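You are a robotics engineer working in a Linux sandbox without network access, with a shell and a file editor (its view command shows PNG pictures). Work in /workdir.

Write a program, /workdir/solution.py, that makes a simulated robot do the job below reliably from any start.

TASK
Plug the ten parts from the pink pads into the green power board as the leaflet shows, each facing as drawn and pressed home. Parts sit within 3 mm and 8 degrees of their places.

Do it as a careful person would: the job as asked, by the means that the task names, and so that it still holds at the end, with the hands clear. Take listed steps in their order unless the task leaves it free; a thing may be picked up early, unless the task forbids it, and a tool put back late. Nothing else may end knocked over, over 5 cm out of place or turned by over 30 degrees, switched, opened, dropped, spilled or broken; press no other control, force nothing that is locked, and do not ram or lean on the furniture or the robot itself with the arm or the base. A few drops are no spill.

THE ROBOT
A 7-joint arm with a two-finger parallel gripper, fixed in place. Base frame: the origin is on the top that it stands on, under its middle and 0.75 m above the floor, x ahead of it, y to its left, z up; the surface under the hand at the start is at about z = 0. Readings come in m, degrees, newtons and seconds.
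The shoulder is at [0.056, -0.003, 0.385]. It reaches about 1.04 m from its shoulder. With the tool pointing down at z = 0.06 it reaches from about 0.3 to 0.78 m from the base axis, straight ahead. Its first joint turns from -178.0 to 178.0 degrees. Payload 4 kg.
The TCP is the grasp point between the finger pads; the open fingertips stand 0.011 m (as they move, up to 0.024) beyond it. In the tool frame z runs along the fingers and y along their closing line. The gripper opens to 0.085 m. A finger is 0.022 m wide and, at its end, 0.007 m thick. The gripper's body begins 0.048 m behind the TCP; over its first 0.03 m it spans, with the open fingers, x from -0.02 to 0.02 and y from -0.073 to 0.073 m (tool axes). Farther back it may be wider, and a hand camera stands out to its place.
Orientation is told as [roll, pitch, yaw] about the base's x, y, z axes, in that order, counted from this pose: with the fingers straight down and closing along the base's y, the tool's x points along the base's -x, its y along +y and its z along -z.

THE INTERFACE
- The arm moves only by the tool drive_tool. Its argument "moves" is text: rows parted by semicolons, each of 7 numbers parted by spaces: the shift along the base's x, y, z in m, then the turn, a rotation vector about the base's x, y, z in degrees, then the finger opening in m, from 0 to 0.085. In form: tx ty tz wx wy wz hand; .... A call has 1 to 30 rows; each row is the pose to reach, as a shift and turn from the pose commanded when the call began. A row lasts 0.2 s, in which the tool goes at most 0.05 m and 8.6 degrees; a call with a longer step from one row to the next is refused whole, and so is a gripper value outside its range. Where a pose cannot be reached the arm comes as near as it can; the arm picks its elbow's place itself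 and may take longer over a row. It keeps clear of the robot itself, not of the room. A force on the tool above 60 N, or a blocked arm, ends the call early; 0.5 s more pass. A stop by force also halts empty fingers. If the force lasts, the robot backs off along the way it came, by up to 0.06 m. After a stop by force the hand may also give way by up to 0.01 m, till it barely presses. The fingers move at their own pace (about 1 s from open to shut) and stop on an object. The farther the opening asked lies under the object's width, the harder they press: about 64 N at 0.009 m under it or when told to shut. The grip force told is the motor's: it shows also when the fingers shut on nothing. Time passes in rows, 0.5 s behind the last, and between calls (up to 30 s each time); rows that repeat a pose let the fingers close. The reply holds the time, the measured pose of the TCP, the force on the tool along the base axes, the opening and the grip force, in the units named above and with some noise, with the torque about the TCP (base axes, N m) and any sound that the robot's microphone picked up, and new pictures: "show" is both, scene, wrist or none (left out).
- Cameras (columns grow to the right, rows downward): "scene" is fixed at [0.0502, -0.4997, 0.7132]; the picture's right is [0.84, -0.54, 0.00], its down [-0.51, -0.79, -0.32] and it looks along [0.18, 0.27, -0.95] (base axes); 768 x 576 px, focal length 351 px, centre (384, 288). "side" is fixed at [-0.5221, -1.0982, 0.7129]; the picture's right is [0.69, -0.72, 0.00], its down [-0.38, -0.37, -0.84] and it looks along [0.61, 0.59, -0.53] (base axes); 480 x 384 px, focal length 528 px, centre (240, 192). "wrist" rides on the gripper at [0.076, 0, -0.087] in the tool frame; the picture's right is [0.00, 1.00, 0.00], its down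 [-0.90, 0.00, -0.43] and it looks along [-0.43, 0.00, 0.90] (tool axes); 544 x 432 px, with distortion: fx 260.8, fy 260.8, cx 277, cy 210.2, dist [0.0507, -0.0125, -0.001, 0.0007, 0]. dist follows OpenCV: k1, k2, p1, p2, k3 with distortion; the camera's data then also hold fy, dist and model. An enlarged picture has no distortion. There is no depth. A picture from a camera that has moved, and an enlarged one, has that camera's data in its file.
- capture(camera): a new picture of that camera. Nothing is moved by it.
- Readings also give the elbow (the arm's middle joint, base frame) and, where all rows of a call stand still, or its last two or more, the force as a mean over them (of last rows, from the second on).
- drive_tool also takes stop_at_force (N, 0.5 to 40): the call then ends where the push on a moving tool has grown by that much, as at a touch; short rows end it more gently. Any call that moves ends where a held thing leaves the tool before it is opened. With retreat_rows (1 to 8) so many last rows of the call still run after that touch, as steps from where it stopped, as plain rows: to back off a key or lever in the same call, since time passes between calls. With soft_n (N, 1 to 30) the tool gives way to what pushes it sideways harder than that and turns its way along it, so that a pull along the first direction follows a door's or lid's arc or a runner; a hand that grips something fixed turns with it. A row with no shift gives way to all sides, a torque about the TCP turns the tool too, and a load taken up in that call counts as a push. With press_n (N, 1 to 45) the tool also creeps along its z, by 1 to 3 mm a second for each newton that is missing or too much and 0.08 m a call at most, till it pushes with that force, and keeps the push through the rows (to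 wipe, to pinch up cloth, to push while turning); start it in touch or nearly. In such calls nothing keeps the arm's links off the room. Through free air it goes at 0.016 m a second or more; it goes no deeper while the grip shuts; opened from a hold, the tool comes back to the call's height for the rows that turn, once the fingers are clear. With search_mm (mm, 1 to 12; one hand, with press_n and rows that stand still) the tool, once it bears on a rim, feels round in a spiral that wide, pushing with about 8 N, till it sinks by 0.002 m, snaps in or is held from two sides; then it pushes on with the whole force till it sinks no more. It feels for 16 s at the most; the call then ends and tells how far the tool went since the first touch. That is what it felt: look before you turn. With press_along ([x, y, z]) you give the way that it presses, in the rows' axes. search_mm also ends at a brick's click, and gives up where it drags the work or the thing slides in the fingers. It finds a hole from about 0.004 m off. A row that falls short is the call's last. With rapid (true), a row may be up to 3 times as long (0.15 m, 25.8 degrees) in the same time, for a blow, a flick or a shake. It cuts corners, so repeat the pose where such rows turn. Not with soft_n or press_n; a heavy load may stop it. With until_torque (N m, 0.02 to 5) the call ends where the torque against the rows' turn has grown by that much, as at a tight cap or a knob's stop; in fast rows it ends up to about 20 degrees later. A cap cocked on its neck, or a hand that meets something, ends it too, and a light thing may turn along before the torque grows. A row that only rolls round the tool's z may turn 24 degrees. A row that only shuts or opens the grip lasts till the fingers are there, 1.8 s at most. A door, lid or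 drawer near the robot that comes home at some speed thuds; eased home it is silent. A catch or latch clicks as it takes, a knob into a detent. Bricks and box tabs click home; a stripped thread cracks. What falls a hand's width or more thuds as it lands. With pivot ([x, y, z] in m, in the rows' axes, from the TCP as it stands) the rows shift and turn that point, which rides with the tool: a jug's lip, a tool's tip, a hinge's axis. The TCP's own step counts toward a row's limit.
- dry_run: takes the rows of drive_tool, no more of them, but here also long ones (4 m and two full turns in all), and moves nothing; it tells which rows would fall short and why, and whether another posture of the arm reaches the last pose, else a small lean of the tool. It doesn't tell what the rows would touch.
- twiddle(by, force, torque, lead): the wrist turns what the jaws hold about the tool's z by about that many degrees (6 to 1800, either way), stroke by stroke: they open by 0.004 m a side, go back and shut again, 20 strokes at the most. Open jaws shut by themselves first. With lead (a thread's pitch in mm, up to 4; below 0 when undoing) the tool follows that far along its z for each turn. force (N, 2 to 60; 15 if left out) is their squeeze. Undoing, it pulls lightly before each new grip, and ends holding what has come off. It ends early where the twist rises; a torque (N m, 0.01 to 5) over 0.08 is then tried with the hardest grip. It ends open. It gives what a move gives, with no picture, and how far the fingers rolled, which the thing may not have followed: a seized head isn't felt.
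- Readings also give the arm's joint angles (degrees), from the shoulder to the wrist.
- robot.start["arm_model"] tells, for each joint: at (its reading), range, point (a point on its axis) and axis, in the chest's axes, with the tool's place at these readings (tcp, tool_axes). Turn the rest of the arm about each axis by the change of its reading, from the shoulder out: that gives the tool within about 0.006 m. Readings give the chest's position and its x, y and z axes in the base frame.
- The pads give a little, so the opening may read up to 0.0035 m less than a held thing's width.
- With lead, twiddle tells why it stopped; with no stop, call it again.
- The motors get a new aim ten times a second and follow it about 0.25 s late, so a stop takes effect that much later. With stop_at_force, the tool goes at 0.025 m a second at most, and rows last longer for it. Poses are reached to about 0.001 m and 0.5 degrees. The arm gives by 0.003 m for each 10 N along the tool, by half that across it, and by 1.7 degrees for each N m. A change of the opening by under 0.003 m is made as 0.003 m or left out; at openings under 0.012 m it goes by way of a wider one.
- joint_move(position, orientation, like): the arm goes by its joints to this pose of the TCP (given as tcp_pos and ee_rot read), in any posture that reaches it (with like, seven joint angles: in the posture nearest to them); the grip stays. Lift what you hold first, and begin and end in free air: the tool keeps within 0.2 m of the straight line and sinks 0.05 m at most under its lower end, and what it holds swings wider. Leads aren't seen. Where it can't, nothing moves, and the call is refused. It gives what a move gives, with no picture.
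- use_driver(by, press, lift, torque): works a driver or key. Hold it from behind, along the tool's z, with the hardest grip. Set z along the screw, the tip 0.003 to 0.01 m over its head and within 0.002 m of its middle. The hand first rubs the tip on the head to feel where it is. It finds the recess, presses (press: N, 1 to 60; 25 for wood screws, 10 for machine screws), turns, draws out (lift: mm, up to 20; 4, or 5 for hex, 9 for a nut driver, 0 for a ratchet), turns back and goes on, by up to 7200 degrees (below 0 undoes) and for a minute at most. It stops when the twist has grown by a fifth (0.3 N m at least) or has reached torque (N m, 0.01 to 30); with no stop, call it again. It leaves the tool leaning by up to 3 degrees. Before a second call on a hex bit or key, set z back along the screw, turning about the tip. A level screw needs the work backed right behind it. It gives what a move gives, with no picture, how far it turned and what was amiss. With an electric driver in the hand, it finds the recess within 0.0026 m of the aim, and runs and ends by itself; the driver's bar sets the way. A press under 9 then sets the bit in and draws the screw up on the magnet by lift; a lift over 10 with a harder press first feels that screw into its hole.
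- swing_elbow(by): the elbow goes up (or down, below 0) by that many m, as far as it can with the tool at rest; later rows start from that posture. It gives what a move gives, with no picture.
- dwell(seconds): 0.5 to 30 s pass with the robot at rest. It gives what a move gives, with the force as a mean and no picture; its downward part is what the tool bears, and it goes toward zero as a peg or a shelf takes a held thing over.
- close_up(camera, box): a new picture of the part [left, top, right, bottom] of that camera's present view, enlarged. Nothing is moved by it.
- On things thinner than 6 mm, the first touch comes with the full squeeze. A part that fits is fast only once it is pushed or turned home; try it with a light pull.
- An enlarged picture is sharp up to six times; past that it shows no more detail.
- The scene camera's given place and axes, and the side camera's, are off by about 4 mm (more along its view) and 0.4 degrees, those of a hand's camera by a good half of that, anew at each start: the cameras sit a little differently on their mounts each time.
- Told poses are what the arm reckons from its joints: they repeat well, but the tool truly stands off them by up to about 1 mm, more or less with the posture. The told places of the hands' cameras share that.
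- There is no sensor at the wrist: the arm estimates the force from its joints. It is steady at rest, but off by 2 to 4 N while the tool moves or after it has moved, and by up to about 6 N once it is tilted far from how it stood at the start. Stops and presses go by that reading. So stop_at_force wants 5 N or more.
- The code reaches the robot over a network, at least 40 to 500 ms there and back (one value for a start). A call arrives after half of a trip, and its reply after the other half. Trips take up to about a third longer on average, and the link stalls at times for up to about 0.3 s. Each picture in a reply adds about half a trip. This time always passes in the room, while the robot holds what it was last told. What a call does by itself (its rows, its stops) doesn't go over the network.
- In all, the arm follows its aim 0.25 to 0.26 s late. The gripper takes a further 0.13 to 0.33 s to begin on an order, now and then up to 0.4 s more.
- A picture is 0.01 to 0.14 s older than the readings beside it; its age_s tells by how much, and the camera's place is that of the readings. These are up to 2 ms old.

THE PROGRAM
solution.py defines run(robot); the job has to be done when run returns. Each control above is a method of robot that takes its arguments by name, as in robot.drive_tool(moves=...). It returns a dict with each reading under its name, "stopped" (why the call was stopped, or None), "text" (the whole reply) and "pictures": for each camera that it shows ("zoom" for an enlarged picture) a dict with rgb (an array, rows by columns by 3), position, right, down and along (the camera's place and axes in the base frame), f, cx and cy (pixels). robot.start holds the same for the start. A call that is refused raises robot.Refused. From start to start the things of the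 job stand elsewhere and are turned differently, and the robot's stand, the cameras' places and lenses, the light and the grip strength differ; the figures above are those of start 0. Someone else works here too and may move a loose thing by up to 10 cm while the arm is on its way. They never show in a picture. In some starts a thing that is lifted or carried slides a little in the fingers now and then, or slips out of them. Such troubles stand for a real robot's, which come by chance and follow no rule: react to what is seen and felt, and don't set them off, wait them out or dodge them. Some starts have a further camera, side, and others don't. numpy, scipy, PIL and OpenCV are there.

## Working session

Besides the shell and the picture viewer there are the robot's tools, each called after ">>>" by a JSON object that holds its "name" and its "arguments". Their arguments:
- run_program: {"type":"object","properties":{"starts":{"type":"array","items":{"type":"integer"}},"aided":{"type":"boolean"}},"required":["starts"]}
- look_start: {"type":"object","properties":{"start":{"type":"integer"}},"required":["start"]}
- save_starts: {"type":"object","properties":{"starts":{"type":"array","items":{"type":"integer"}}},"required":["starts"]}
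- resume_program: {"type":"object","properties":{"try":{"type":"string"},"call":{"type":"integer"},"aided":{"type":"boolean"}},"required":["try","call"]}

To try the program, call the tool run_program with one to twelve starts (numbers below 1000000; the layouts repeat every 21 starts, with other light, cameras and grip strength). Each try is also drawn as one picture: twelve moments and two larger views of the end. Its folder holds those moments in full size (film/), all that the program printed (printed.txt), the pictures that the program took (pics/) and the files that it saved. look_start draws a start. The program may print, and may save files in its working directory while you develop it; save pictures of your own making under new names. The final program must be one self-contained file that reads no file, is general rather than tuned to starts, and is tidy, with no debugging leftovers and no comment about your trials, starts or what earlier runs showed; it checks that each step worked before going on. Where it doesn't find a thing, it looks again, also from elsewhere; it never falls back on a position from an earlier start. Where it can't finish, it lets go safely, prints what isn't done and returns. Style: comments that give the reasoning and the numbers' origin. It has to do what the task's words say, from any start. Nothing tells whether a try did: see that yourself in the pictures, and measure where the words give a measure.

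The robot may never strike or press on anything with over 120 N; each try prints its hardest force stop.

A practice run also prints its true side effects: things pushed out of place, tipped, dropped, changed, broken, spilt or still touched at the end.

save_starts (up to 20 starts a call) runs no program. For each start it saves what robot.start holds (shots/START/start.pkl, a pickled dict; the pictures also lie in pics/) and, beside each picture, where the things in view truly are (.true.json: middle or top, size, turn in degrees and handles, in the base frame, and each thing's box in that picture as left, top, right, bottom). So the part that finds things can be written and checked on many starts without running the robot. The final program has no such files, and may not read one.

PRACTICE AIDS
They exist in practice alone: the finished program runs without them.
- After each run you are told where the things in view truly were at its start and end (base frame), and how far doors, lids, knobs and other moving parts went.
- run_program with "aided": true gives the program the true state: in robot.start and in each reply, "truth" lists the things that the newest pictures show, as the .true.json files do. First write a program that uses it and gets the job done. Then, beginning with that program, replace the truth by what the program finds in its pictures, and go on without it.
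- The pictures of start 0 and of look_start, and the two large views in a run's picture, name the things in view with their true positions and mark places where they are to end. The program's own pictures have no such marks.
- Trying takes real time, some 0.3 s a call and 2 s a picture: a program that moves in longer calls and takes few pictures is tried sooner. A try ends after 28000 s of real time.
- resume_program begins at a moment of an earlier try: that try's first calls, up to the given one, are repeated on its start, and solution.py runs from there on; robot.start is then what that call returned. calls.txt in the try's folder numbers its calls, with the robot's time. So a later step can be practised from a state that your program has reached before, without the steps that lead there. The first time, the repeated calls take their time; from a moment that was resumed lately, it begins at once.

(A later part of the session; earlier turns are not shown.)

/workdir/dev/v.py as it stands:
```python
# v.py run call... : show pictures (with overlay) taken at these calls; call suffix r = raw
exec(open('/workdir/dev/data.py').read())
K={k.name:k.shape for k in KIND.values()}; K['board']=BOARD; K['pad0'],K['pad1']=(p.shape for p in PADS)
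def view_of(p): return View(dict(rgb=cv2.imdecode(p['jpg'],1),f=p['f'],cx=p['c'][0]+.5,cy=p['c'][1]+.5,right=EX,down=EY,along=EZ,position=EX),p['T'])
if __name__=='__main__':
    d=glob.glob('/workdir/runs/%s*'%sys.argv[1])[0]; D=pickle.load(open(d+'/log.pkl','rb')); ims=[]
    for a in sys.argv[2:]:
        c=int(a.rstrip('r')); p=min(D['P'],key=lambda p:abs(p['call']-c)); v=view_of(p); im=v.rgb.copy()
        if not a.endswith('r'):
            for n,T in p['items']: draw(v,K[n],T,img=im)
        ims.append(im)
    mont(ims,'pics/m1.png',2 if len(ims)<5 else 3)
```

```bash
cd /workdir && cat src/j_job.py
```

```text
# ----------------------------------------------------------------------------
# The job
# ----------------------------------------------------------------------------

TOUCH = 7.0  # N; the force reading is off by up to 4 N while the tool moves
HARDEST = 47.0  # N; push fits take 45 at the most, and the robot stops by itself at 60
ROUNDS = 12  # of looking and acting for one part, before the next has its turn


class Job:
    """held is the pose, in the tool's axes, of the part in the grasp; gripped is where it last came to sit."""

    def __init__(self, robot):
        self.arm = Arm(robot)
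        self.bench = Bench(self.arm)
        self.part = self.grasp = self.held = self.gripped = None

    def load(self):
        return solids() if self.held is None else placed(self.held, self.part.kind.solids)

    def in_view(self):
        """The shapes that hide things from the hand camera: the fingers and what they hold."""
        fingers = Shape([box(*spans, "black") for spans in finger_spans(self.arm.gap)], pitch=10)
        return [(fingers, self.arm.T)] + ([] if self.held is None else [(self.part.kind.shape, self.arm.T @ self.held)])

    def hover(self, tool):
        q = hover_posture(self.bench, tool, self.arm.q)
        if q is None:
            raise Mishap("the place is out of reach")
        self.arm.travel(q, self.bench.obstacles(), self.load())

    def lower(self, way, pace=1.0):
        """Move on slowly by that vector; tells whether nothing was touched."""
        return self.arm.glide(shift(way) @ self.arm.aim, pace, stop_at_force=TOUCH)

    def rise(self, way):
        """Start slowly, since pins may still be in their holes."""
        self.arm.glide(shift(10 * unit(way)) @ self.arm.T, 3)
        self.arm.glide(shift(way - 10 * unit(way)) @ self.arm.aim, 10)

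    def let_go(self):
        self.part.T, self.held = self.arm.T @ self.held, None
        self.arm.grip(self.grasp.opening)
        self.rise(HOVER * way_out(self.arm.T))

    def pick(self, grasp):
        arm, part, kind = self.arm, self.part, self.part.kind
        arm.grip(grasp.opening)
        self.hover(part.T @ grasp.G)
        # A last look shows that the part is still there, and takes out this posture's own error.
        view = arm.look(carry(part.T, kind.shape.middle), 3 * kind.radius)
        T, share = fit(kind.shape, part.T, [view], (1.5, 1, 0.6), (part.T, trust((0.5, 0.5, 0.2), 1)),
                       self.bench.shapes(part) + self.in_view())
        if share < 0.4:
            raise Mishap(f"the {part.name} is not where it was")
        tool, out = T @ grasp.G, way_out(T @ grasp.G)
        reached = arm.glide(shift(18 * out) @ tool, 5, stop_at_force=TOUCH)
        if reached:
            arm.settle(shift(18 * out) @ tool)
            reached = self.lower(-18 * out, 1.5) or (arm.T[:3, 3] - tool[:3, 3]) @ out < 1.2
        if not reached:
            self.rise(HOVER * out)
            raise Mishap(f"the fingers met something over the {part.name}")
        if not arm.stopped:
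            arm.settle(tool, [out])
        arm.grip(0)
        # The fingers centre the part and square it to their faces; only the rest of their miss remains.
        miss = difference(inv(tool) @ arm.T, np.eye(4)) * [1, 0, 1, 0, 1, 0]
        self.held = self.gripped = inv(grasp.G @ nudged(np.eye(4), miss))
        self.grasp, part.T = grasp, None
        if not self.holding():
            self.let_go()
            raise Mishap(f"the fingers did not close on the {part.name} as they should")
        self.draw_out()

    def comes_free(self, shape, where, height):
        """Lift the held part a little; tells whether the pad or board that its pins were in stayed behind.

        These are so light that they would come along before the force reading showed it.
        """
        pins = (self.arm.T @ self.held)[:3, 3]
        self.arm.glide(shift(height * EZ) @ self.arm.aim, 2)
        view = self.arm.look(pins, 220)
        now, _ = max((fit(shape, S, [view], (4, 2, 1), (S, trust(3, 3)), self.in_view())
                      for S in (where, shift(0.8 * height * EZ) @ where)), key=lambda found: found[1])
        return carry(now @ inv(where), pins)[2] - pins[2] < height / 3

    def draw_out(self):
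        """Lift the part. Pins that lean in a seat or a socket jam there, so it is set upright first."""
        arm, bench, T = self.arm, self.bench, self.arm.T @ self.held
        holes = [(pad.shape, where, seat) for pad, where in bench.pads for _, seat in pad.seats]
        holes += [(BOARD, bench.board, socket.home) for socket in SOCKETS]
        shape, where, hole = min(holes, key=lambda h: np.linalg.norm((h[1] @ h[2] - T)[:3, 3]))
        if np.linalg.norm((where @ hole - T)[:3, 3]) > 6 or slant(T[:3, 2]) > 12:
            return self.rise((HOVER + 10) * EZ)
        pins, upright = carry(T, -3 * EZ), turn(np.cross(T[:3, 2], EZ), slant(T[:3, 2]))
        start, aside = arm.T, np.cross(where[:3, 3] - pins, EZ)
        for lean in (0, 2, -2, 4, -4):
            arm.glide(shift(pins) @ pose(turn(aside, lean) @ upright) @ shift(-pins) @ start, 2)
            if self.comes_free(shape, where, 15):
                return self.rise((HOVER - 5) * EZ)
        arm.glide(start, 2)
        self.let_go()
        raise Mishap(f"the {self.part.name} sticks where it is")

    def holding(self):
        """The pads give by up to 3.5 mm."""
        return self.arm.squeeze > 5 and max(self.grasp.width - 3.8, 1) < self.arm.gap < self.grasp.width + 1.5

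    def watch_part(self, pushed=False):
        """Measure how the part sits in the fingers now.

        One picture tells its distance to 1 mm only, so each fit is tied to a way in which the part can have
        got there: it stayed, it slid along the fingers, or a push drove it up or tipped it between the pads.
        """
        arm, kind = self.arm, self.part.kind
        if not self.holding():
            raise Slipped(f"the {self.part.name} is no longer in the fingers")
        T, fingers = arm.T @ self.gripped, self.in_view()[:1]
        middle = carry(T, kind.shape.middle)
        view = arm.look(middle, 3 * kind.radius + 10)
        evidence = [Evidence(view, self.bench.balance, middle, kind.radius + 5, fingers)]
        _, y, z = arm.T[:3, :3].T
        patch = carry(arm.T, (fingertip(arm.gap) - self.grasp.bite / 2) * EZ)
        slide, lift = np.r_[z, 0, 0, 0], np.r_[way_out(arm.T), 0, 0, 0]
        tip = np.radians(np.r_[np.cross(y, T[:3, 3] - patch), y])
        sight = unit(middle - view.T[:3, 3])
        scatter = np.diag([0.4] * 3 + [np.radians(0.6)] * 3) - 0.35 * np.outer(*[np.r_[sight, 0, 0, 0]] * 2)

        def tried(step, *ways):
            spread, S = np.vstack([scatter, *ways]), nudged(T, step)
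            return Sighting(kind, evidence, S, fingers, (S, np.linalg.inv(spread.T @ spread)))

        def merit(found):
            step = difference(found.T @ shift(kind.body), T @ shift(kind.body))
            return found.share + 0.3 * found.match - 0.01 * np.linalg.norm(step[:3]) - 0.3 * np.linalg.norm(step[3:])

        stayed = tried(np.zeros(6), *[lift, 3 * tip] * pushed)
        others = [tried(mm * slide, 1.5 * slide, 3 * tip) for mm in np.arange(0, self.grasp.bite + 2.5, 2.5)]
        others += [tried(mm * lift + degrees * tip, 1.5 * lift, 4 * tip)
                   for mm in (0, 2.5, 5) for degrees in (-20, -10, 0, 10, 20) if pushed]
        found = max(stayed, *others, key=lambda found: merit(found) + 0.05 * (found is stayed))
        if found.share < 0.35:
            raise Unseen(f"the {self.part.name} does not show in the fingers as it should")
        self.held = inv(arm.T) @ found.T
        if pushed or found is not stayed:
            self.gripped = self.held

    def watch(self, shape, T, place):
        """Measure the board or a pad around a place on it, from where the hand is; they are loose and may have moved."""
        view = self.arm.look(place, 190)
        others = self.in_view() + [(kind.shape, where) for kind, where in self.bench.placed_parts(None)]
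        for reaches in ((2, 1.2, 0.6), (8, 5, 3, 1.5, 0.6)):
            now, share = fit(shape, T, [view], reaches, (T, LEVEL), others)
            if share > 0.35:
                return now
        raise Moved(f"the {'board' if shape is BOARD else 'pad'} is not where it was")

    def watch_board(self):
        board = levelled(self.bench.board, PCB_TOP)
        self.bench.move_board(self.watch(BOARD, board, carry(board, self.part.socket.home[:3, 3])))

    def height(self):
        """How far the held part is above home."""
        return self.bench.off_home(self.part, self.arm.T @ self.held)[0][2]

    def push(self, lowest, idle):
        """Push down in steps of about 5 N until the part snaps in or the tool is at its lowest, then ease off.

        Tells the force, counted from the idle reading. Held pins that are not 1 mm in at 15 N stand on the rim.
        """
        arm, force = self.arm, 0
        arm.snapped = False
        while not (arm.snapped or force > HARDEST or arm.T[2, 3] < lowest):
            if not arm.glide(shift(-2.4 * EZ) @ arm.aim, 1.2):
                break
            force = arm.force[2] - idle
            if self.held is not None and force > np.interp(self.part.kind.plug_length - self.height(), (0.6, 1.1), (15, HARDEST)):
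                break
        for _ in range(3):
            if arm.T[2, 3] - arm.aim[2, 3] > 1.2:
                arm.glide(shift((arm.T[2, 3] - arm.aim[2, 3]) * EZ) @ arm.aim, 3)
        self.part.snapped = arm.snapped
        return force

    def approaches(self, home, watch):
        """Hold the pins just over their holes, a little differently each time, and yield the tool's pose for home.

        watch measures from where the hand is, and tells the part's home anew.
        """
        arm, length = self.arm, self.part.kind.plug_length
        self.watch_part()
        self.hover(home @ inv(self.held))
        home = watch()
        self.watch_part()
        arm.glide(shift((length + 8) * EZ) @ home @ inv(self.held), 6)
        # The holes catch pins that are up to 0.8 mm off. One camera tells least well how far things
        # are, so after a miss try nearer and farther first.
        for along, across in ((0, 0), (0, 0), (0.8, 0), (-0.8, 0), (0, 0.8), (0, -0.8), (1.6, 0), (-1.6, 0)):
            home = watch()
            self.watch_part()
            tool = home @ inv(self.held)
            if clearance(placed(tool, hand(self.grasp.width)), self.bench.things())[0] < 0:
                raise Mishap(f"the {self.part.name} has slid too far in the fingers")
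            sight = unit((arm.T[:3, :3] @ (CAMERA[:3, 3] - 24 * EZ)) * [1, 1, 0])
            over = shift(along * sight + across * np.cross(EZ, sight) + (length + 1.8) * EZ) @ tool
            if arm.glide(over, 2.4, stop_at_force=TOUCH):
                arm.settle(over, point=carry(self.held, -length * EZ))
                yield tool
            else:
                arm.glide(shift(8 * EZ) @ arm.T, 2)
        raise Mishap(f"the pins of the {self.part.name} do not find their holes")

    def insert(self, facing):
        """Bring the held part's pins into the socket, push it home and let go."""
        arm, bench, part, length = self.arm, self.bench, self.part, self.part.kind.plug_length

        def watch():
            self.watch_board()
            return bench.board @ part.socket.home @ facing

        for tool in self.approaches(bench.board @ part.socket.home @ facing, watch):
            force = self.push(tool[2, 3] - 3, arm.force[2])
            if part.snapped:
                return self.let_go()
            with contextlib.suppress(Mishap):  # the hand must not go anywhere before the part is known to be free
                self.watch_part(pushed=True)
            # A part that is in its holes but takes more than the grip can push is left there to be pressed.
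            upright = slant((arm.T @ self.held)[:3, 2]) < 6 and not part.kind.topples
            if force > 25 and upright and 1.5 < self.height() < length - 1:
                return self.let_go()
            pushed = arm.aim
            if not self.comes_free(BOARD, bench.board, np.clip(length + 8 - self.height(), 8, 16)):
                arm.glide(pushed, 2)  # it is fast, though no snap was heard
                return self.let_go()

    def stand(self, seat):
        """Stand the held part in a seat, which takes no force, and let go."""
        arm, length = self.arm, self.part.kind.plug_length
        pad, where = min(self.bench.pads, key=lambda pad: np.linalg.norm((pad[1] - seat)[:3, 3]))

        def watch():
            return self.watch(pad.shape, where, seat[:3, 3]) @ inv(where) @ seat

        for tool in self.approaches(seat, watch):
            self.lower((tool[2, 3] + 0.5 - arm.aim[2, 3]) * EZ)
            self.watch_part(pushed=True)
            T = arm.T @ self.held
            if T[2, 3] - seat[2, 3] < length / 2 and np.linalg.norm(carry(inv(seat) @ T, -length * EZ)[:2]) < 2.5:
                return self.let_go()
            arm.glide(shift(10 * EZ) @ arm.T, 2)

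    def press(self):
        """Press a part that stands in its socket home with the closed fingertips."""
        arm, bench, part = self.arm, self.bench, self.part
        options = []
        for yaw in (90, 270, 0, 180):  # the seam between the fingers had better cross the part's long top edges
            R = turn(EZ, yaw) @ TOOL_DOWN
            G = part.socket.home @ pose(R, part.kind.crown + fingertip(0) * EZ)
            if clearance(placed(bench.board @ G, hand(0)), bench.things(part))[0] > MARGIN:
                options.append((arm.joints.best(bench.board @ G, arm.q)[1] + 2 * (yaw % 180 == 0), G))
        if not options:
            raise Mishap(f"the fingers find no room on the {part.name}")
        G = min(options, key=lambda option: option[0])[1]
        # A flat part that leans has the pins of its high end on the rim; a drag towards its low end frees them.
        drag = 3 * unit(part.T[:3, 2] * [1, 1, 0]) * (slant(part.T[:3, 2]) > 3 and part.kind.crown[2] < 10)
        arm.grip(0)
        self.hover(bench.board @ G)
        self.watch_board()
        arm.settle(shift(18 * EZ) @ bench.board @ G)
        idle = arm.force[2]
        self.lower(-18 * EZ)
        arm.glide(shift(drag - 2 * EZ) @ arm.aim, 1)
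        self.push((bench.board @ G)[2, 3] - 3, idle)
        self.rise(HOVER * EZ)

    def put_down(self, place):
        self.hover(place @ inv(self.held))
        with contextlib.suppress(Unseen):
            self.watch_part()
        self.arm.settle(shift(8 * EZ) @ place @ inv(self.held))
        self.lower(-12 * EZ)
        self.let_go()

    def shove(self):
        """Shove a part that the fingers cannot get round to where they can."""
        arm = self.arm
        tool, stroke = plan_shove(self.bench, self.part)
        out = way_out(tool)
        arm.grip(0)
        self.hover(tool)
        if self.lower(-HOVER * out, 2.5):
            arm.settle(tool, [out])
            before = arm.T
            self.lower(stroke, 2)
            self.part.T = shift(unit(stroke) * (np.linalg.norm((arm.T - before)[:3, 3]) - 2)) @ self.part.T
            arm.glide(shift(-1.5 * unit(stroke) + 3 * out) @ arm.T, 2)
        self.rise(HOVER * out)

    def set_aside(self, put, places):
        """Put the held part in the first of these places that its grasp allows."""
        for place in places:
            tool = place @ inv(self.held)
            if (slant(-tool[:3, 2]) < STEEPEST and clearance(placed(tool, self.grasp.solids), self.bench.obstacles())[0] > 0
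                    and hover_posture(self.bench, tool) is not None):
                return put(place)

    def recover(self):
        """Free the hand and get it clear, whatever went wrong: into a seat, onto a pad, or else straight down."""
        arm, bench, part = self.arm, self.bench, self.part
        arm.aim = arm.T
        if self.held is not None:
            rests = [*resting_poses(part.kind), shift(part.kind.plug_length * EZ)]
            for way in (lambda: self.set_aside(self.stand, free_seats(bench, part)),
                        lambda: self.set_aside(self.put_down, (T for rest in rests for T in free_places(bench, part, rest))),
                        lambda: (self.lower(-arm.T[2, 3] * EZ, 5), self.let_go())):
                if self.held is not None and arm.gap > 1:  # fingers that are shut have nothing between them
                    with contextlib.suppress(Mishap):
                        way()
        if self.held is not None:
            part.last, self.held = arm.T[:3, 3], None
        with contextlib.suppress(Mishap):
            if arm.T[2, 3] < 110:
                self.rise(HOVER * way_out(arm.T))

    def carry_in(self):
        """Take the part from where it is seen to its socket, or to where it is better to grasp."""
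        bench, part = self.bench, self.part
        grasp, goal = plan(bench, part)
        if grasp is None:
            return self.shove()
        facing = inv(bench.board @ part.socket.home) @ goal.T
        self.pick(grasp)
        if not goal.pushed:
            return self.stand(goal.T) if goal.threaded else self.put_down(goal.T)
        try:
            self.insert(facing)
        except Moved:
            self.rise(HOVER * EZ)
            bench.find_board(bench.overviews((-80, 80), self.load()), self.load())
            self.insert(facing)

    def plug_in(self, part):
        """Work on a part until it is home. Each round begins by looking where it is and how it lies."""
        bench, self.part, presses, losses = self.bench, part, 0, 0
        for _ in range(ROUNDS):
            try:
                bench.locate(part)
                tips, lean, twist = bench.off_home(part, part.T)
                if np.linalg.norm(tips) < 1.5 and lean < 5 and twist < 5 and (part.snapped or presses):
                    part.home = True
                    return
                if np.linalg.norm(tips[:2]) < 2.5 and tips[2] < part.kind.plug_length + 3 and lean < 25 and twist < 10 and presses < 2:
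                    presses += 1
                    self.press()
                else:
                    presses, part.snapped = 0, False
                    self.carry_in()
                if part.snapped:
                    self.watch_board()
                    part.home = bench.shows_home(part, [self.arm.look(part.T[:3, 3], 4 * part.kind.radius)])
                    if part.home:
                        return
            except Mishap as mishap:
                losses += isinstance(mishap, Lost)
                if losses == 2:
                    return print(mishap)
                print(f"{mishap}; looking again")
                self.recover()
                bench.doubt = True

    def check(self):
        """Look the whole board over from two sides; a part that does not show at home is open again."""
        bench = self.bench
        bench.find_board(bench.overviews((-80, 80)))
        views = bench.views(bench.board[:3, 3], 230, 240, 2)
        for part in bench.parts:
            if part.home and not bench.shows_home(part, views):
                part.T, part.home = bench.board @ part.socket.home, False

    def work(self):
        bench = self.bench
        for attempt in range(3):
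            try:
                bench.survey()
                break
            except Mishap as mishap:
                print(f"{mishap}; looking again")
                bench.row = None
        else:
            return
        for _ in range(3):
            for part in bench.parts:
                if not part.home:
                    self.plug_in(part)
            with contextlib.suppress(Mishap):
                self.check()
            if all(part.home for part in bench.parts):
                return


def run(robot):
    job = Job(robot)
    try:
        job.work()
    finally:
        job.recover()
    missing = [part.name for part in job.bench.parts if not part.home]
    print("Not plugged in: " + ", ".join(missing) if missing else "All ten parts are plugged in.")
```

```bash
cd /workdir && cat src/d_models.py; cat dev/hook.py dev/r1.py dev/r3.py; cat lg.sh; cat dev/sub.py
```

```text
# ----------------------------------------------------------------------------
# The things of the job. All sizes are measured from enlarged pictures.
# ----------------------------------------------------------------------------

PITCH = 2.54  # of the pin headers
PCB_TOP, PAD_TOP, SEAT_TOP = 22.0, 6.0, 17.0  # above the bench


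def pin_row(count, y):
    return [box(span(0, count * PITCH), span(y, 2.5), (0, 2.5), "black", 0.1)] + [
        box(span((i - (count - 1) / 2) * PITCH, 0.64), span(y, 0.64), (-6, 0), "gold") for i in range(count)]


class Kind:
    """A kind of part, in the axes that it has on the board and from the face that meets its socket.

    holds are the blocks that the fingers may close on, each with its axis and a cost. Gripping along
    the length is best: the part cannot tip on its pins, and the camera sees its broad side. crown
    is where a finger presses it home; tells are the colours by which it is first noticed.
    """

    def __init__(self, name, boxes, holds, crown, tells, reversible=False):
        self.name, self.shape, self.crown, self.tells = name, Shape(boxes), np.array(crown, float), tells
        self.holds = [(axis, np.array(block, float), cost) for axis, block, cost in holds]
        self.turns = [np.eye(4), pose(turn(EZ, 180))][:1 + reversible]
        self.plug_length = -self.shape.lo[:, 2].min()
        self.radius = np.linalg.norm(self.shape.size) / 2
        volumes = (self.shape.hi - self.shape.lo).prod(1)
        self.body = volumes @ (self.shape.hi + self.shape.lo) / 2 / volumes.sum()  # about its centre of mass
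        # For clearances, all the pins count as one block.
        lo, hi = self.shape.lo[self.shape.solid], self.shape.hi[self.shape.solid]
        pins = hi[:, 2] <= 0
        self.solids = solids(*np.dstack([lo[~pins], hi[~pins]]), np.c_[lo[pins].min(0), hi[pins].max(0)])
        self.topples = self.solids[-1, 4, 1] < 1  # with its pins in one line, it stands only when it is home


CONTROLLER = Kind("controller", pin_row(15, 7.62) + pin_row(15, -7.62) + [
    box((-22, 22), (-9, 9), (2.5, 4.1), "navy", 0.2),
    box((-23.6, -15.5), (-4.55, 4.55), (4.1, 8.0), "yellow", 0.6),
    box((-13.5, -10.5), (-2, 2), (4.1, 6.1), "white", 0.1),
    box((-8.5, -3.5), (-2.5, 2.5), (4.1, 5.1), "black", 0.1),
    box((-0.5, 16.5), (-6, 6), (4.1, 7.0), "metal", 0.2)],
    holds=[(0, ((-23.7, 22), (-4, 4), (2.5, 4.1)), 0), (0, ((-22, 22), (-9, 9), (2.5, 4.1)), 2),
           (1, ((-21, 21), (-9, 9), (0, 4.1)), 3)],
    crown=(1, 0, 7), tells=("navy", "yellow"))

DISPLAY = Kind("display", pin_row(7, 11.5) + pin_row(4, -11.5) + [
    box((-17, 17), (-14, 14), (2.5, 4.1), "white", 0.2),
    box((-15.5, 15.5), (-12, 8), (4.1, 8.0), "black", 0.3),
    box((-9, 9), (9.3, 12.75), (4.1, 5.25), "yellow", 0.2)],
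    holds=[(0, ((-17, 17), (-14, 14), (2.5, 4.1)), 0), (1, ((-17, 17), (-14, 14), (2.5, 4.1)), 0.5)],
    crown=(0, 0, 8), tells=("black", "white", "yellow"))

DRIVER = Kind("driver", pin_row(8, 6.35) + pin_row(8, -6.35) + [
    box((-10.2, 10.2), (-7.8, 7.8), (2.5, 4.1), "purple", 0.2),
    box((-9.9, -5.4), (-4.5, 4.5), (4.1, 7.6), "yellow", 0.4)] + [
    box((-3.5, 7.5), span(2.57 * i, 1.05), (4.1, 14.9), "metal") for i in range(-2, 3)],
    holds=[(1, ((-3.5, 7.5), (-5.7, 5.7), (4.1, 14.9)), 0), (0, ((-3.5, 7.5), (-5.7, 5.7), (4.1, 14.9)), 0.3),
           (0, ((-10.2, 10.2), (-7.8, 7.8), (0, 4.1)), 0.3), (1, ((-8, 8), (-7.8, 7.8), (0, 4.1)), 0.5)],
    crown=(2, 0, 14.9), tells=("purple", "yellow"))

RADIO = Kind("radio", pin_row(6, 0) + [
    box((-10, 10), (0, 1.6), (2.5, 32.7), "teal", 0.2),
    box((-7.55, 7.55), (-3, 0), (6.3, 21.2), "metal", 0.2)],
    holds=[(0, ((-10, 10), (0, 1.6), (8, 28)), 0), (1, ((-7.5, 7.5), (-3, 1.6), (6.3, 21.2)), 2),
           (0, ((-7.55, 7.55), (-3, 0), (6.3, 21.2)), 3)],
    crown=(0, 0.8, 32.7), tells=("teal",))

RELAY = Kind("relay", [
    box((-10.85, 10.85), (-7.4, 7.4), (0, 24), "black", 0.7),
    box((-10.5, -6.4), (-7.62, 7.62), (13.8, 24.1), "white", 0.1),
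    box((-6.4, -5.2), (-5.5, 5.5), (24, 24), "white"),
    box((-5.2, 9.5), (-4, 4), (24, 24), "text")] + [
    box(span(-7, 0.85), span(y, 3.7), (-8.1, 0), "metal") for y in (-3, 3)] + [
    box(span(x, 3.7), span(0, 0.85), (-8.1, 0), "metal") for x in (1, 6)],
    holds=[(1, ((-8, 8), (-7.5, 7.5), (3, 21)), 0), (0, ((-10.85, 10.85), (-5, 5), (3, 21)), 0),
           (2, ((-7, 7), (-2, 2), (-8, 24)), 3)],
    crown=(0, 0, 24), tells=("black", "white"))


def fuse(colour):
    return Kind(f"{colour} fuse", [
        box((-9.27, 9.27), (-1.9, 1.9), (0, 10), colour, 0.4),
        box((-9.55, 9.55), (-2.6, 2.6), (10, 12.6), colour, 0.4)] + [
        box(span(x, 5.3), span(0, 0.65), (-6.5, 0), "metal") for x in (-4.65, 4.65)],
        holds=[(0, ((-9.55, 9.55), (-2, 2), (3, 12.5)), 0), (1, ((-7, 7), (-2.6, 2.6), (3, 12.5)), 3),
               (2, ((-7, 7), (-0.4, 0.4), (-6.3, 12.5)), 3)],
        crown=(0, 0, 12.5), tells=(colour,), reversible=True)


BLUE_FUSE, RED_FUSE = fuse("blue"), fuse("red")

PLUG = Kind("terminal plug", [
    box((-10.45, 10.45), (-6.45, 6.45), (0, 15), "green", 0.6),
    box((-9.5, 9.5), (-3, 3), (-7, 0), "green", 0.3)] + [
    box(span(x, 3.2), (-6.45, -6.45), span(6, 3.2), "black") for x in (-7.5, -2.5, 2.5, 7.5)] + [
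    box((-9, 9), (-1.6, 1.6), (15, 15), "text")],
    holds=[(0, ((-10.4, 10.4), (-5, 5), (2, 14)), 0), (1, ((-8, 8), (-6.5, 6.5), (2, 14)), 0),
           (2, ((-7, 7), (-3, 3), (-7, 15)), 1)],
    crown=(0, 0, 15), tells=("green",))


class Socket:
    """A place on the board, in the board's axes: x to the reader's right, y away, z up from the PCB."""

    def __init__(self, label, kind, x, y, outline, boxes, tint="board"):
        self.label, self.kind = label, kind
        self.home = shift((x, y, max(hi[2] for _, hi, _, _ in boxes)))
        (w, h), line = np.subtract(outline, (0.2, 0.35)), 0.7
        boxes = boxes + [box(span(0, w + line), span(0, h + line), (0, 0), "white"),
                         box(span(0, w - line), span(0, h - line), (0, 0), tint)]
        self.boxes = [(lo + (x, y, 0), hi + (x, y, 0), *rest) for lo, hi, *rest in boxes]


def headers(*rows):
    return [box(span(0, count * PITCH + 0.9), span(y, 3.25), (0, 8.5), "black", 0.1) for count, y in rows]


RELAY_BASE = [box(span(0, 22.2), span(0, 15.1), (0, 9), "grey", 0.5),
              box(span(-7, 1.5), span(0, 11), (9, 9), "black"), box(span(3.5, 10), span(0, 1.5), (9, 9), "black")]
FUSE_HOLDER = [box(span(0, 20), span(0, 6.2), (0, 9), "black", 0.3)] + [
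    box(span(x, 6.9), span(0, 1.85), (9, 9), "yellow") for x in (-4.6, 4.6)]
WELL = [b for s in (1, -1) for b in (box(span(0, 19.5), span(4.05 * s, 1.6), (0, 9), "green", 0.1),
                                     box(span(10.55 * s, 1.6), span(0, 9.7), (0, 9), "green", 0.1))]

# In the leaflet's order; the fuses share a step. The parts' axes are chosen so that each faces as drawn when they match the
# board's: yellow and white ends to the left, the display's yellow strip away from the reader, the
# radio's shield and the plug's wire holes towards the reader.
SOCKETS = [Socket("MCU", CONTROLLER, -62, 30, (48, 23), headers((15, 7.62), (15, -7.62))),
           Socket("DISPLAY", DISPLAY, -62, -28, (38, 32), headers((7, 11.5), (4, -11.5))),
           Socket("DRIVE A", DRIVER, -8, 32, (26, 21), headers((8, 6.35), (8, -6.35))),
           Socket("DRIVE B", DRIVER, -8, -28, (26, 21), headers((8, 6.35), (8, -6.35))),
           Socket("RADIO", RADIO, 34, 44, (24, 10), headers((6, 0))),
           Socket("RELAY 1", RELAY, 34, 2, (26, 19), RELAY_BASE),
           Socket("RELAY 2", RELAY, 34, -40, (26, 19), RELAY_BASE),
           Socket("10 A", RED_FUSE, 78, 42, (26, 12), FUSE_HOLDER, "red"),
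           Socket("15 A", BLUE_FUSE, 78, 4, (26, 12), FUSE_HOLDER, "blue"),
           Socket("POWER", PLUG, 78, -40, (26, 15), WELL)]

BOARD = Shape([box(span(0, 200), span(0, 124), (-1.6, 0), "board"),
               box(span(0, 215.6), span(0, 137.6), (-PCB_TOP, -14.4), "black", 0.3)]
              + [b for socket in SOCKETS for b in socket.boxes], pitch=2.0)


class Pad:
    """A pink pad. Each seat is a block that holds one part upright: its kind, place and turn."""

    SEAT_SIZES = {CONTROLLER: (41, 18.5), DISPLAY: (24, 27.1), DRIVER: (22, 16.9), RADIO: (18.2, 4.2),
                  RELAY: (22, 15), BLUE_FUSE: (20, 5.8), RED_FUSE: (20, 5.8), PLUG: (24, 10.9)}

    def __init__(self, *seats):
        self.seats = [(kind, pose(turn(EZ, yaw), (x, y, SEAT_TOP))) for kind, x, y, yaw in seats]
        boxes = [box(span(0, 150), span(0, 160), (0, PAD_TOP), "pink", 0.3)]
        for kind, T in self.seats:
            w, h = np.abs(T[:2, :2]) @ self.SEAT_SIZES[kind]
            boxes.append(box(span(T[0, 3], w), span(T[1, 3], h), (PAD_TOP, SEAT_TOP), "pink", 0.2))
        self.shape = Shape(boxes, pitch=1.5)


PADS = [Pad((CONTROLLER, -32.4, 52.1, 0), (DISPLAY, 42.1, 48.1, 90), (DRIVER, -42, -2, 90),
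            (DRIVER, 42.2, -8, 0), (RADIO, 0, -56.5, 0)),
        Pad((RELAY, -42.2, 50.3, 0), (RELAY, 42.2, 50.3, 90), (BLUE_FUSE, -42.1, -3.9, 90),
            (RED_FUSE, 42.1, -3.9, 0), (PLUG, 0, -55.1, 0))]


import pickle,time,traceback
LOG=[]; PICS=[]
def say(*a):
    LOG.append('[%d] '%CALLS[0]+' '.join(str(x) for x in a))
CALLS=[0]
def r(v,n=1): return str(np.round(v,n).tolist()).replace(' ','')
class Spy:
    def __init__(s,robot): s._r=robot
    def __getattr__(s,k):
        v=getattr(s._r,k)
        if k in('start','Refused'): return v
        def call(**kw):
            try: out=v(**kw)
            except s._r.Refused as e:
                say('REFUSED',k,e); raise
            CALLS[0]+=1; return out
        return call
def _wrap(cls,name,after):
    f=getattr(cls,name)
    def g(self,*a,**k):
        try: out=f(self,*a,**k)
        except Mishap as e:
            say('!!',name,type(e).__name__,e); raise
        after(self,out,*a,**k); return out
    setattr(cls,name,g)
_fit=fit; LAST=[]
def fit(*a,**k):
    o=_fit(*a,**k); LAST[:]=[o]; return o
_lk=likeliest; LL=[]
def likeliest(*a,**k):
    o=_lk(*a,**k); LL[:]=[o]; return o
_plan=plan
def plan(b,p):
    t0=time.time(); g,site=o=_plan(b,p)
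    if g is None: say('PLAN NOROOM',p.name,r(p.T[:3,3]),'%.0fs'%(time.time()-t0)); return o
    goal,direct=site.T,site.pushed; a,c=p.T@g.G,goal@g.G
    say('PLAN %s at %s tilt%.0f %s w%.1f bite%.1f ax%d lean %.0f/%.0f cam%s tip %s'%(p.name,r(p.T[:3,3]),slant(p.T[:3,2]),('dir' if direct else 'SEAT' if site.threaded else 'TWO>%.0f'%slant(goal[:3,2]))+' %.0fs'%(time.time()-t0),g.width,g.bite,np.abs(g.G[:3,1]).argmax(),slant(-a[:3,2]),slant(-c[:3,2]),'up' if c[2,0]>0 else 'dn',r(carry(g.G,fingertip(g.width)*EZ))))
    return o
def keep(tag,items):
    v=PICS[-1]; v['tag']=tag; v['items']=items
def _look(s,v,t,w):
    PICS.append(dict(jpg=cv2.imencode('.jpg',v.rgb,[1,95])[1],f=v.f,c=v.centre,T=v.T,tool=s.T,q=s.q,gap=s.gap,call=CALLS[0],tag='',items=[]))
_wrap(Arm,'look',_look)
def _glide(s,o,T,*a,**k):
    j=CUR[0]
    if j is not None:
        if j.held is not None: t=j.bench.off_home(j.part,s.T@j.held)[0]
        else: t=carry(inv(j.bench.board@j.part.socket.home),carry(s.T,fingertip(0)*EZ))-j.part.kind.crown
        CURVE.append(('(%.1f,%.1f)'%tuple(t[:2]) if len(CURVE)==0 or s.snapped else '')+'%.1f@%.0f'%(t[2],s.force[2]-IDLE[0])+('STOP' if s.stopped else '')); return
    if k or (a and a[0]<2): say('   glide z%.1f aim%.1f'%(s.T[2,3],T[2,3]),'xy',r(s.T[:2,3]-T[:2,3]),'F',r(s.force,0),'gap%.1f'%s.gap,'SNAP'*s.snapped,(s.stopped or '')[:12])
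_wrap(Arm,'glide',_glide)
_wrap(Arm,'grip',lambda s,o,w: say('   grip %.1f -> %.1f %.0fN F'%(w,s.gap,s.squeeze),r(s.force)))
_wrap(Arm,'travel',lambda *a,**k: None)
def _ins(s,o,p):
    f=LL[0]; say('inspect',p.name,o,'%.2f/%.2f'%(f.match,f.share),r(f.T[:3,3]))
    for v in PICS[-4:]:
        if not v['tag']: v['tag']='insp'; v['items']=[(p.kind.name,f.T)]
_wrap(Bench,'inspect',_ins)
_wrap(Bench,'spot',lambda s,o,v,w=None: say('spot missing',[p.name for p in s.parts if p.T is None and not p.home]))
_wrap(Bench,'find_board',lambda s,o,*a,**k: say('board',r(s.board[:3,3]),r(heading(s.board[:3,0]))))
def _wp(s,o,**k):
    d=difference(s.held,inv(s.grasp.G)); T=s.arm.T@s.held; sh=_fit(s.part.kind.shape,T,[View(dict(rgb=cv2.imdecode(PICS[-1]['jpg'],1),f=PICS[-1]['f'],cx=PICS[-1]['c'][0]+.5,cy=PICS[-1]['c'][1]+.5,right=EX,down=EY,along=EZ,position=EX),PICS[-1]['T'])],(.6,),(T,trust(.01,.01)),s.in_view()[:1])[1]
    say('  held',r(d[:3]),r(np.degrees(d[3:])),'%.2f'%sh,'grip %.1f %.0fN'%(s.arm.gap,s.arm.squeeze)); keep('held',[(s.part.kind.name,T)]); PICS[-1]['G']=s.grasp.G
_wrap(Job,'watch_part',_wp)
PB=[None]
def _wb(s,o):
    T=s.bench.board; h=s.part.socket.home[:3,3]; say('  board',r(carry(T,h)-carry(T if PB[0] is None else PB[0],h)),'%.2f'%LAST[0][1]); PB[0]=T; keep('board',[('board',T)])
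_wrap(Job,'watch_board',_wb)
_lower=Job.lower
def lower(s,*a,**k):
    o=_lower(s,*a,**k)
    return o
Job.lower=lower
CURVE=[]
_push=Job.push
IDLE=[0]
def push(s,low,idle):
    CURVE[:]=[]; CUR[0]=s; IDLE[0]=idle
    try: o=_push(s,low,idle)
    finally: CUR[0]=None
    say('  PUSH',s.part.name,' '.join(CURVE),'SNAP' if s.arm.snapped else 'no %.0f'%o); return o
Job.push=push
CUR=[None]
_wrap(Job,'watch',lambda s,o,sh,T,p: sh is BOARD or (say('  watch pad %.2f'%LAST[0][1],r(carry(o@inv(T),p)-p)),keep('pad',[('pad%d'%[q.shape for q in PADS].index(sh),o)])))
_wrap(Bench,'shows_home',lambda s,o,p,v: (say('  shows_home',p.name,o,'%.2f'%LAST[0][1],r(difference(inv(s.board@p.socket.home)@LAST[0][0],np.eye(4))*[1,1,1,57,57,57])),keep('home',[(p.kind.name,LAST[0][0])])))
_wrap(Bench,'follow_pads',lambda s,o,p: say('  pad %.2f'%LAST[0][1],r(min((LAST[0][0][:3,3]-T[:3,3] for _,T in s.pads),key=np.linalg.norm))))
_wrap(Job,'recover',lambda s,o: say('recovered'))
_wrap(Job,'comes_free',lambda s,o,*a: o or say('STUCK'))
for n in('pick','draw_out','insert','press','put_down','stand','shove'): _wrap(Job,n,lambda s,o,*a,n=n: say(n,'done'))
def dump(job):
    open('log.txt','w').write('\n'.join(LOG)+'\n'); b=job.bench
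    pickle.dump(dict(P=PICS,row=b.row,board=b.board,pads=[(PADS.index(p),T) for p,T in b.pads],stand=b.stand,parts=[(p.T,p.home) for p in b.parts],cam=job.arm.camera,bal=b.balance),open('log.pkl','wb'))
_run=run
def run(robot):
    t=time.time(); jobs=[]; init=Job.__init__
    def keepjob(s,rb): init(s,rb); jobs.append(s)
    Job.__init__=keepjob
    try: _run(Spy(robot))
    except Exception: print(traceback.format_exc()[-600:])
    dump(jobs[0]); print([int(p.home) for p in jobs[0].bench.parts],round(time.time()-t),'s real')
def run(robot):
    t=time.time(); job=Job(Spy(robot)); b=job.bench
    try:
        b.survey()
        for p in b.parts[5:]: job.plug_in(p)
    except Exception: print(traceback.format_exc()[-600:])
    dump(job); print([int(p.home) for p in b.parts],round(time.time()-t))
#!/bin/bash
# lg.sh RUN : compact log
cd /workdir; grep -v "glide\|grip .* -> \|done$\|  board \|  pad \|  held \|shows_home .* True\|spot missing \[\]" runs/$1*/log.txt | sed 's/ ([A-Z0-9 ]*)//; s/ tip .*//; s/  */ /g' | cut -c1-${2:-170}
def sub(f,a,b,n=1):
    f='/workdir/src/'+f if '/' not in f else f
    s=open(f).read(); assert s.count(a)>=1,(f,a); assert n==0 or s.count(a)==n,(f,a,s.count(a)); open(f,'w').write(s.replace(a,b))
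def between(f,a,b,new):
    f='/workdir/src/'+f if '/' not in f else f
    s=open(f).read(); i=s.index(a); j=s.index(b,i) if b else len(s); open(f,'w').write(s[:i]+new+s[j:])
```

View /workdir/pics/m1.png

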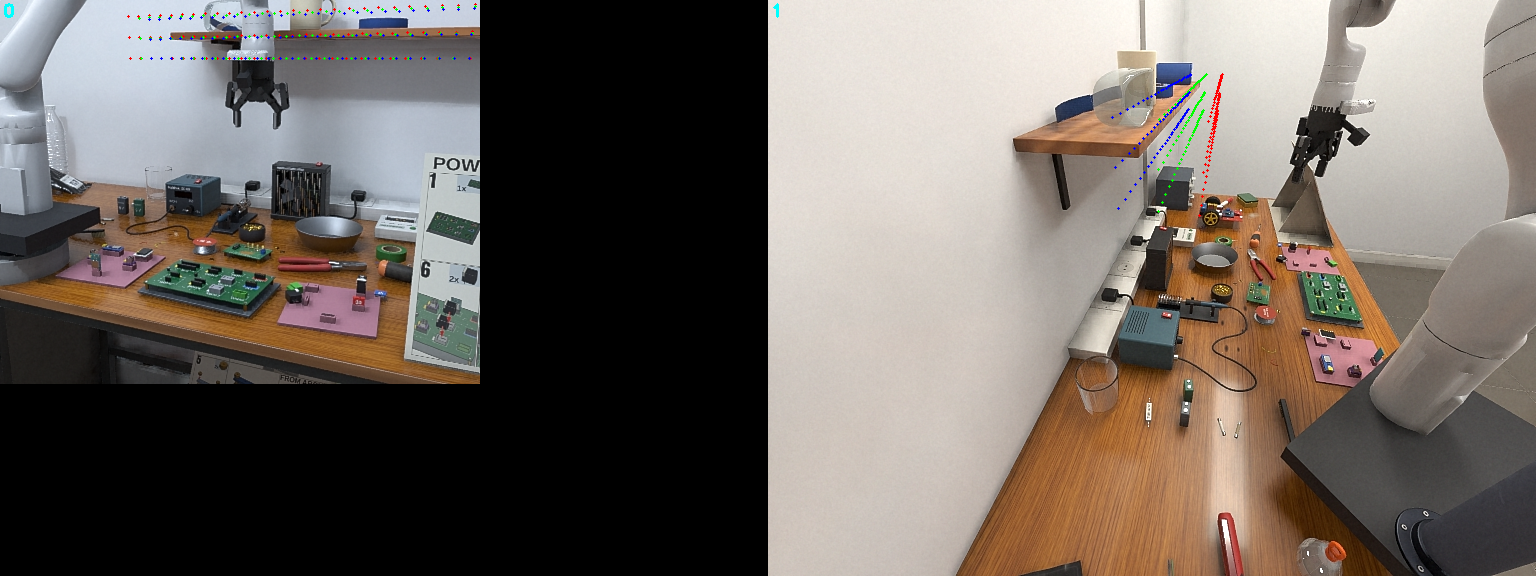

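```bash
cd /workdir && cat dev/q6.py; echo ------; cat dev/q4.py; echo ------; cat dev/g1.py; echo ------; cat dev/p8.py; echo -----; cat dev/p2.py; ls runs | tail -40
```

```text
exec(open('/workdir/dev/g1.py').read())
seen={}
for s in (0,2,3,4,5,6,20):
    for x in layout(s):
        if x['centre'][2]+x['size'][2]/2>0.11: seen.setdefault(x['name'],(np.round(np.array(x['centre'])*1e3),np.round(np.array(x['size'])*1e3)))
for k,v in seen.items(): print(k,*v)
def vw(f):
    j=json.load(open(f[:-3]+'json')); j['rgb']=cv2.imread(f)[...,::-1]; return View(j)
ims=[]
for f in ('runs/045_start230/pics/000_side.png','runs/046_start238/pics/000_scene.png'):
    v=vw(f); im=v.rgb.copy(); R=pose(turn(EZ,45*('238' in f)))
    for x,c in((400,(255,0,0)),(450,(0,255,0)),(500,(0,0,255))):
        for z in(400,450,500):
            for y in range(-900,0,30): cv2.circle(im,tuple(v.project(carry(R,(x,y,z))).astype(int).tolist()),1,c,-1)
    ims.append(im)
mont(ims,'pics/m1.png',2)
------
exec(open('/workdir/dev/g1.py').read())
b,D=offline('046_start238'); arm=b.arm; J=arm.joints
v=pic(D,163); arm.q=v['q']; arm.T=v['tool']; held=inv(v['tool'])@v['items'][0][1]
for p in b.parts[6:]: p.home=False; p.T=None
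for v2 in D['P']:
    if v2['tag']=='insp' and v2['items'][0][0]=='red fuse': b.parts[7].T=v2['items'][0][1]
p=b.parts[6]; tool=b.board@p.socket.home@inv(held); q=hover_posture(b,tool,arm.q); print(np.degrees(q).round())
car=np.concatenate([hand(15),placed(held,RELAY.solids)]); way=arm.route(q,car,b.obstacles())
for a,c in zip(way,way[1:]):
    print('legs',J.legs(a,c))
    for x in np.linspace(a,c,4)[1:]:
        T=J.forward(x)[0]; B=J.bulk(x,car); print(np.degrees(x).round(),T[:3,3].round(),round(slant(-T[:3,2])),'stand %.0f'%clearance(B,b.stand,enough=200)[0],'all %.0f'%clearance(B,b.obstacles(),enough=200)[0])
------
exec(open('/workdir/dev/v.py').read().split("if __name__")[0])
def offline(run):
    d=glob.glob('/workdir/runs/%s*'%run)[0]; s=int(d.split('start')[1]); D=pickle.load(open(d+'/log.pkl','rb'))
    class R: pass
    rr=R(); rr.start=pickle.load(open(f'/workdir/shots/{s%21}/start.pkl','rb')); arm=Arm(rr); arm.camera=D['cam']; b=Bench(arm)
    b.board=D['board']; b.pads=[(PADS[i],T) for i,T in D['pads']]; b.stand=D['stand']; b.row=D['row']; b.balance=D['bal']; b.clutter=placed(b.row,CLUTTER); b.calibrated=True
    for p,(T,h) in zip(b.parts,D['parts']): p.T,p.home=T,h
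    if int(d.split('/')[-1][:3])<45: x,y=b.parts[7:9]; x.T,x.home,y.T,y.home=y.T,y.home,x.T,x.home
    if len(b.stand)==1 and b.pads:
        V=[view_of(p) for p in D['P'][:4]]; grid=level_grid(b.row[:3,3],800,4,3); b.find_stand(V,grid); D['stand']=b.stand; pickle.dump(D,open(d+'/log.pkl','wb'))
    return b,D
def pic(D,c): return min(D['P'],key=lambda p:abs(p['call']-c))
------
exec(open('/workdir/dev/p2.py').read().split("if __name__")[0])
def state(run):
    if run[:3] in('042','045'): b,D=offline(run)
    else:
        b,D,V=initial(run); b.spot(V); seen=set()
        for v in D['P']:   # first close look at each lying kind
            if v['tag']=='insp':
                n,T=v['items'][0]
                for i,p in enumerate(b.parts):
                    if p.kind.name==n and i not in seen and p.T is not None and np.linalg.norm(p.T[:3,3]-T[:3,3])<8: p.T=T; seen.add(i)
    return b
if __name__=='__main__':
  for run in sys.argv[1:]:
    b=state(run); print(run)
    for p in b.parts:
        if p.T is not None and slant(p.T[:3,2])>8: print('  %-6s'%p.kind.name[:6],chain(b,p),flush=True)
        p.home=True
-----
exec(open('/workdir/dev/g1.py').read())
_cg=choose_grasp; CG=[]
def choose_grasp(*a,**k):
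    o=_cg(*a,**k); CG.append(o); return o
def tell(p,g,site):
    goal,direct=site.T,site.threaded
    a,c=p.T@g.G,goal@g.G; cost=[o[0] for o in CG if o[1] is g][0]
    return 't%.0f %s c%.1f b%.1f ax%d %.0f/%.0f%s'%(slant(p.T[:3,2]),'DIR' if site.pushed else 'SEAT' if direct else 'two',cost,g.bite,np.abs(g.G[:3,1]).argmax(),slant(-a[:3,2]),slant(-c[:3,2]),'' if direct else ' z%.0f'%(carry(goal,p.kind.shape.corners)[:,2].min()))
def chain(b,p):
    out=[]; t=time.time()
    for k in range(5):
        CG[:]=[]
        g,site=plan(b,p)
        if g is None:
            try: tool,stroke=plan_shove(b,p)
            except Mishap: out.append('NOROOM'); break
            out.append('SHOVE%s lean%.0f'%(stroke[:2].round(),slant(-tool[:3,2]))); p.T=shift(stroke)@p.T; continue
        out.append(tell(p,g,site)); goal=site.T
        if site.pushed: break
        if site.threaded: p.T=goal; continue
        p.T=shift((6-carry(goal,p.kind.shape.corners)[:,2].min())*EZ)@goal
        if p.kind in(CONTROLLER,DISPLAY) and abs(slant(p.T[:3,2])-90)<1:
            foot=carry(p.T,(0,-np.sign(p.T[2,1])*p.kind.shape.hi[:,1].max(),4.1)); p.T=shift(foot)@pose(turn(np.cross(EZ,p.T[:3,2]),8))@shift(-foot)@p.T
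    return ' | '.join(out)+' %.0fs'%(time.time()-t)
def initial(run):
    b,D=offline(run)
    for p in b.parts: p.home=False; p.T=None
    b.board=([v['items'][0][1] for v in D['P'] if v['tag']=='board']+[b.board])[0]
    n=int([l for l in open(glob.glob('/workdir/runs/%s*'%run)[0]+'/log.txt') if 'spot' in l][0][1:].split(']')[0])
    V=[view_of(p) for p in D['P'] if p['call']<=n][-4:]
    return b,D,V
if __name__=='__main__':
    for run in sys.argv[1:]:
        b,D,V=initial(run); b.spot(V); print(run)
        for p in b.parts:
            if p.T is not None: print('  %-10s'%p.kind.name,chain(b,p))
            p.home=True
028_start2
029_start2
030_start2
031_start2
032_start2
033_start2
034_start2
035_start2
036_start2
037_start2
038_start0
038_start1
039_start105
039_start112
039_start121
039_start123
040_start105
041_start105
042_start213
042_start214
042_start215
042_start216
042_start218
042_start219
042_start220
042_start221
043_start105
044_start105
045_start222
045_start223
045_start224
045_start225
045_start227
045_start229
045_start230
045_start240
046_start228
046_start236
046_start238
046_start244
```

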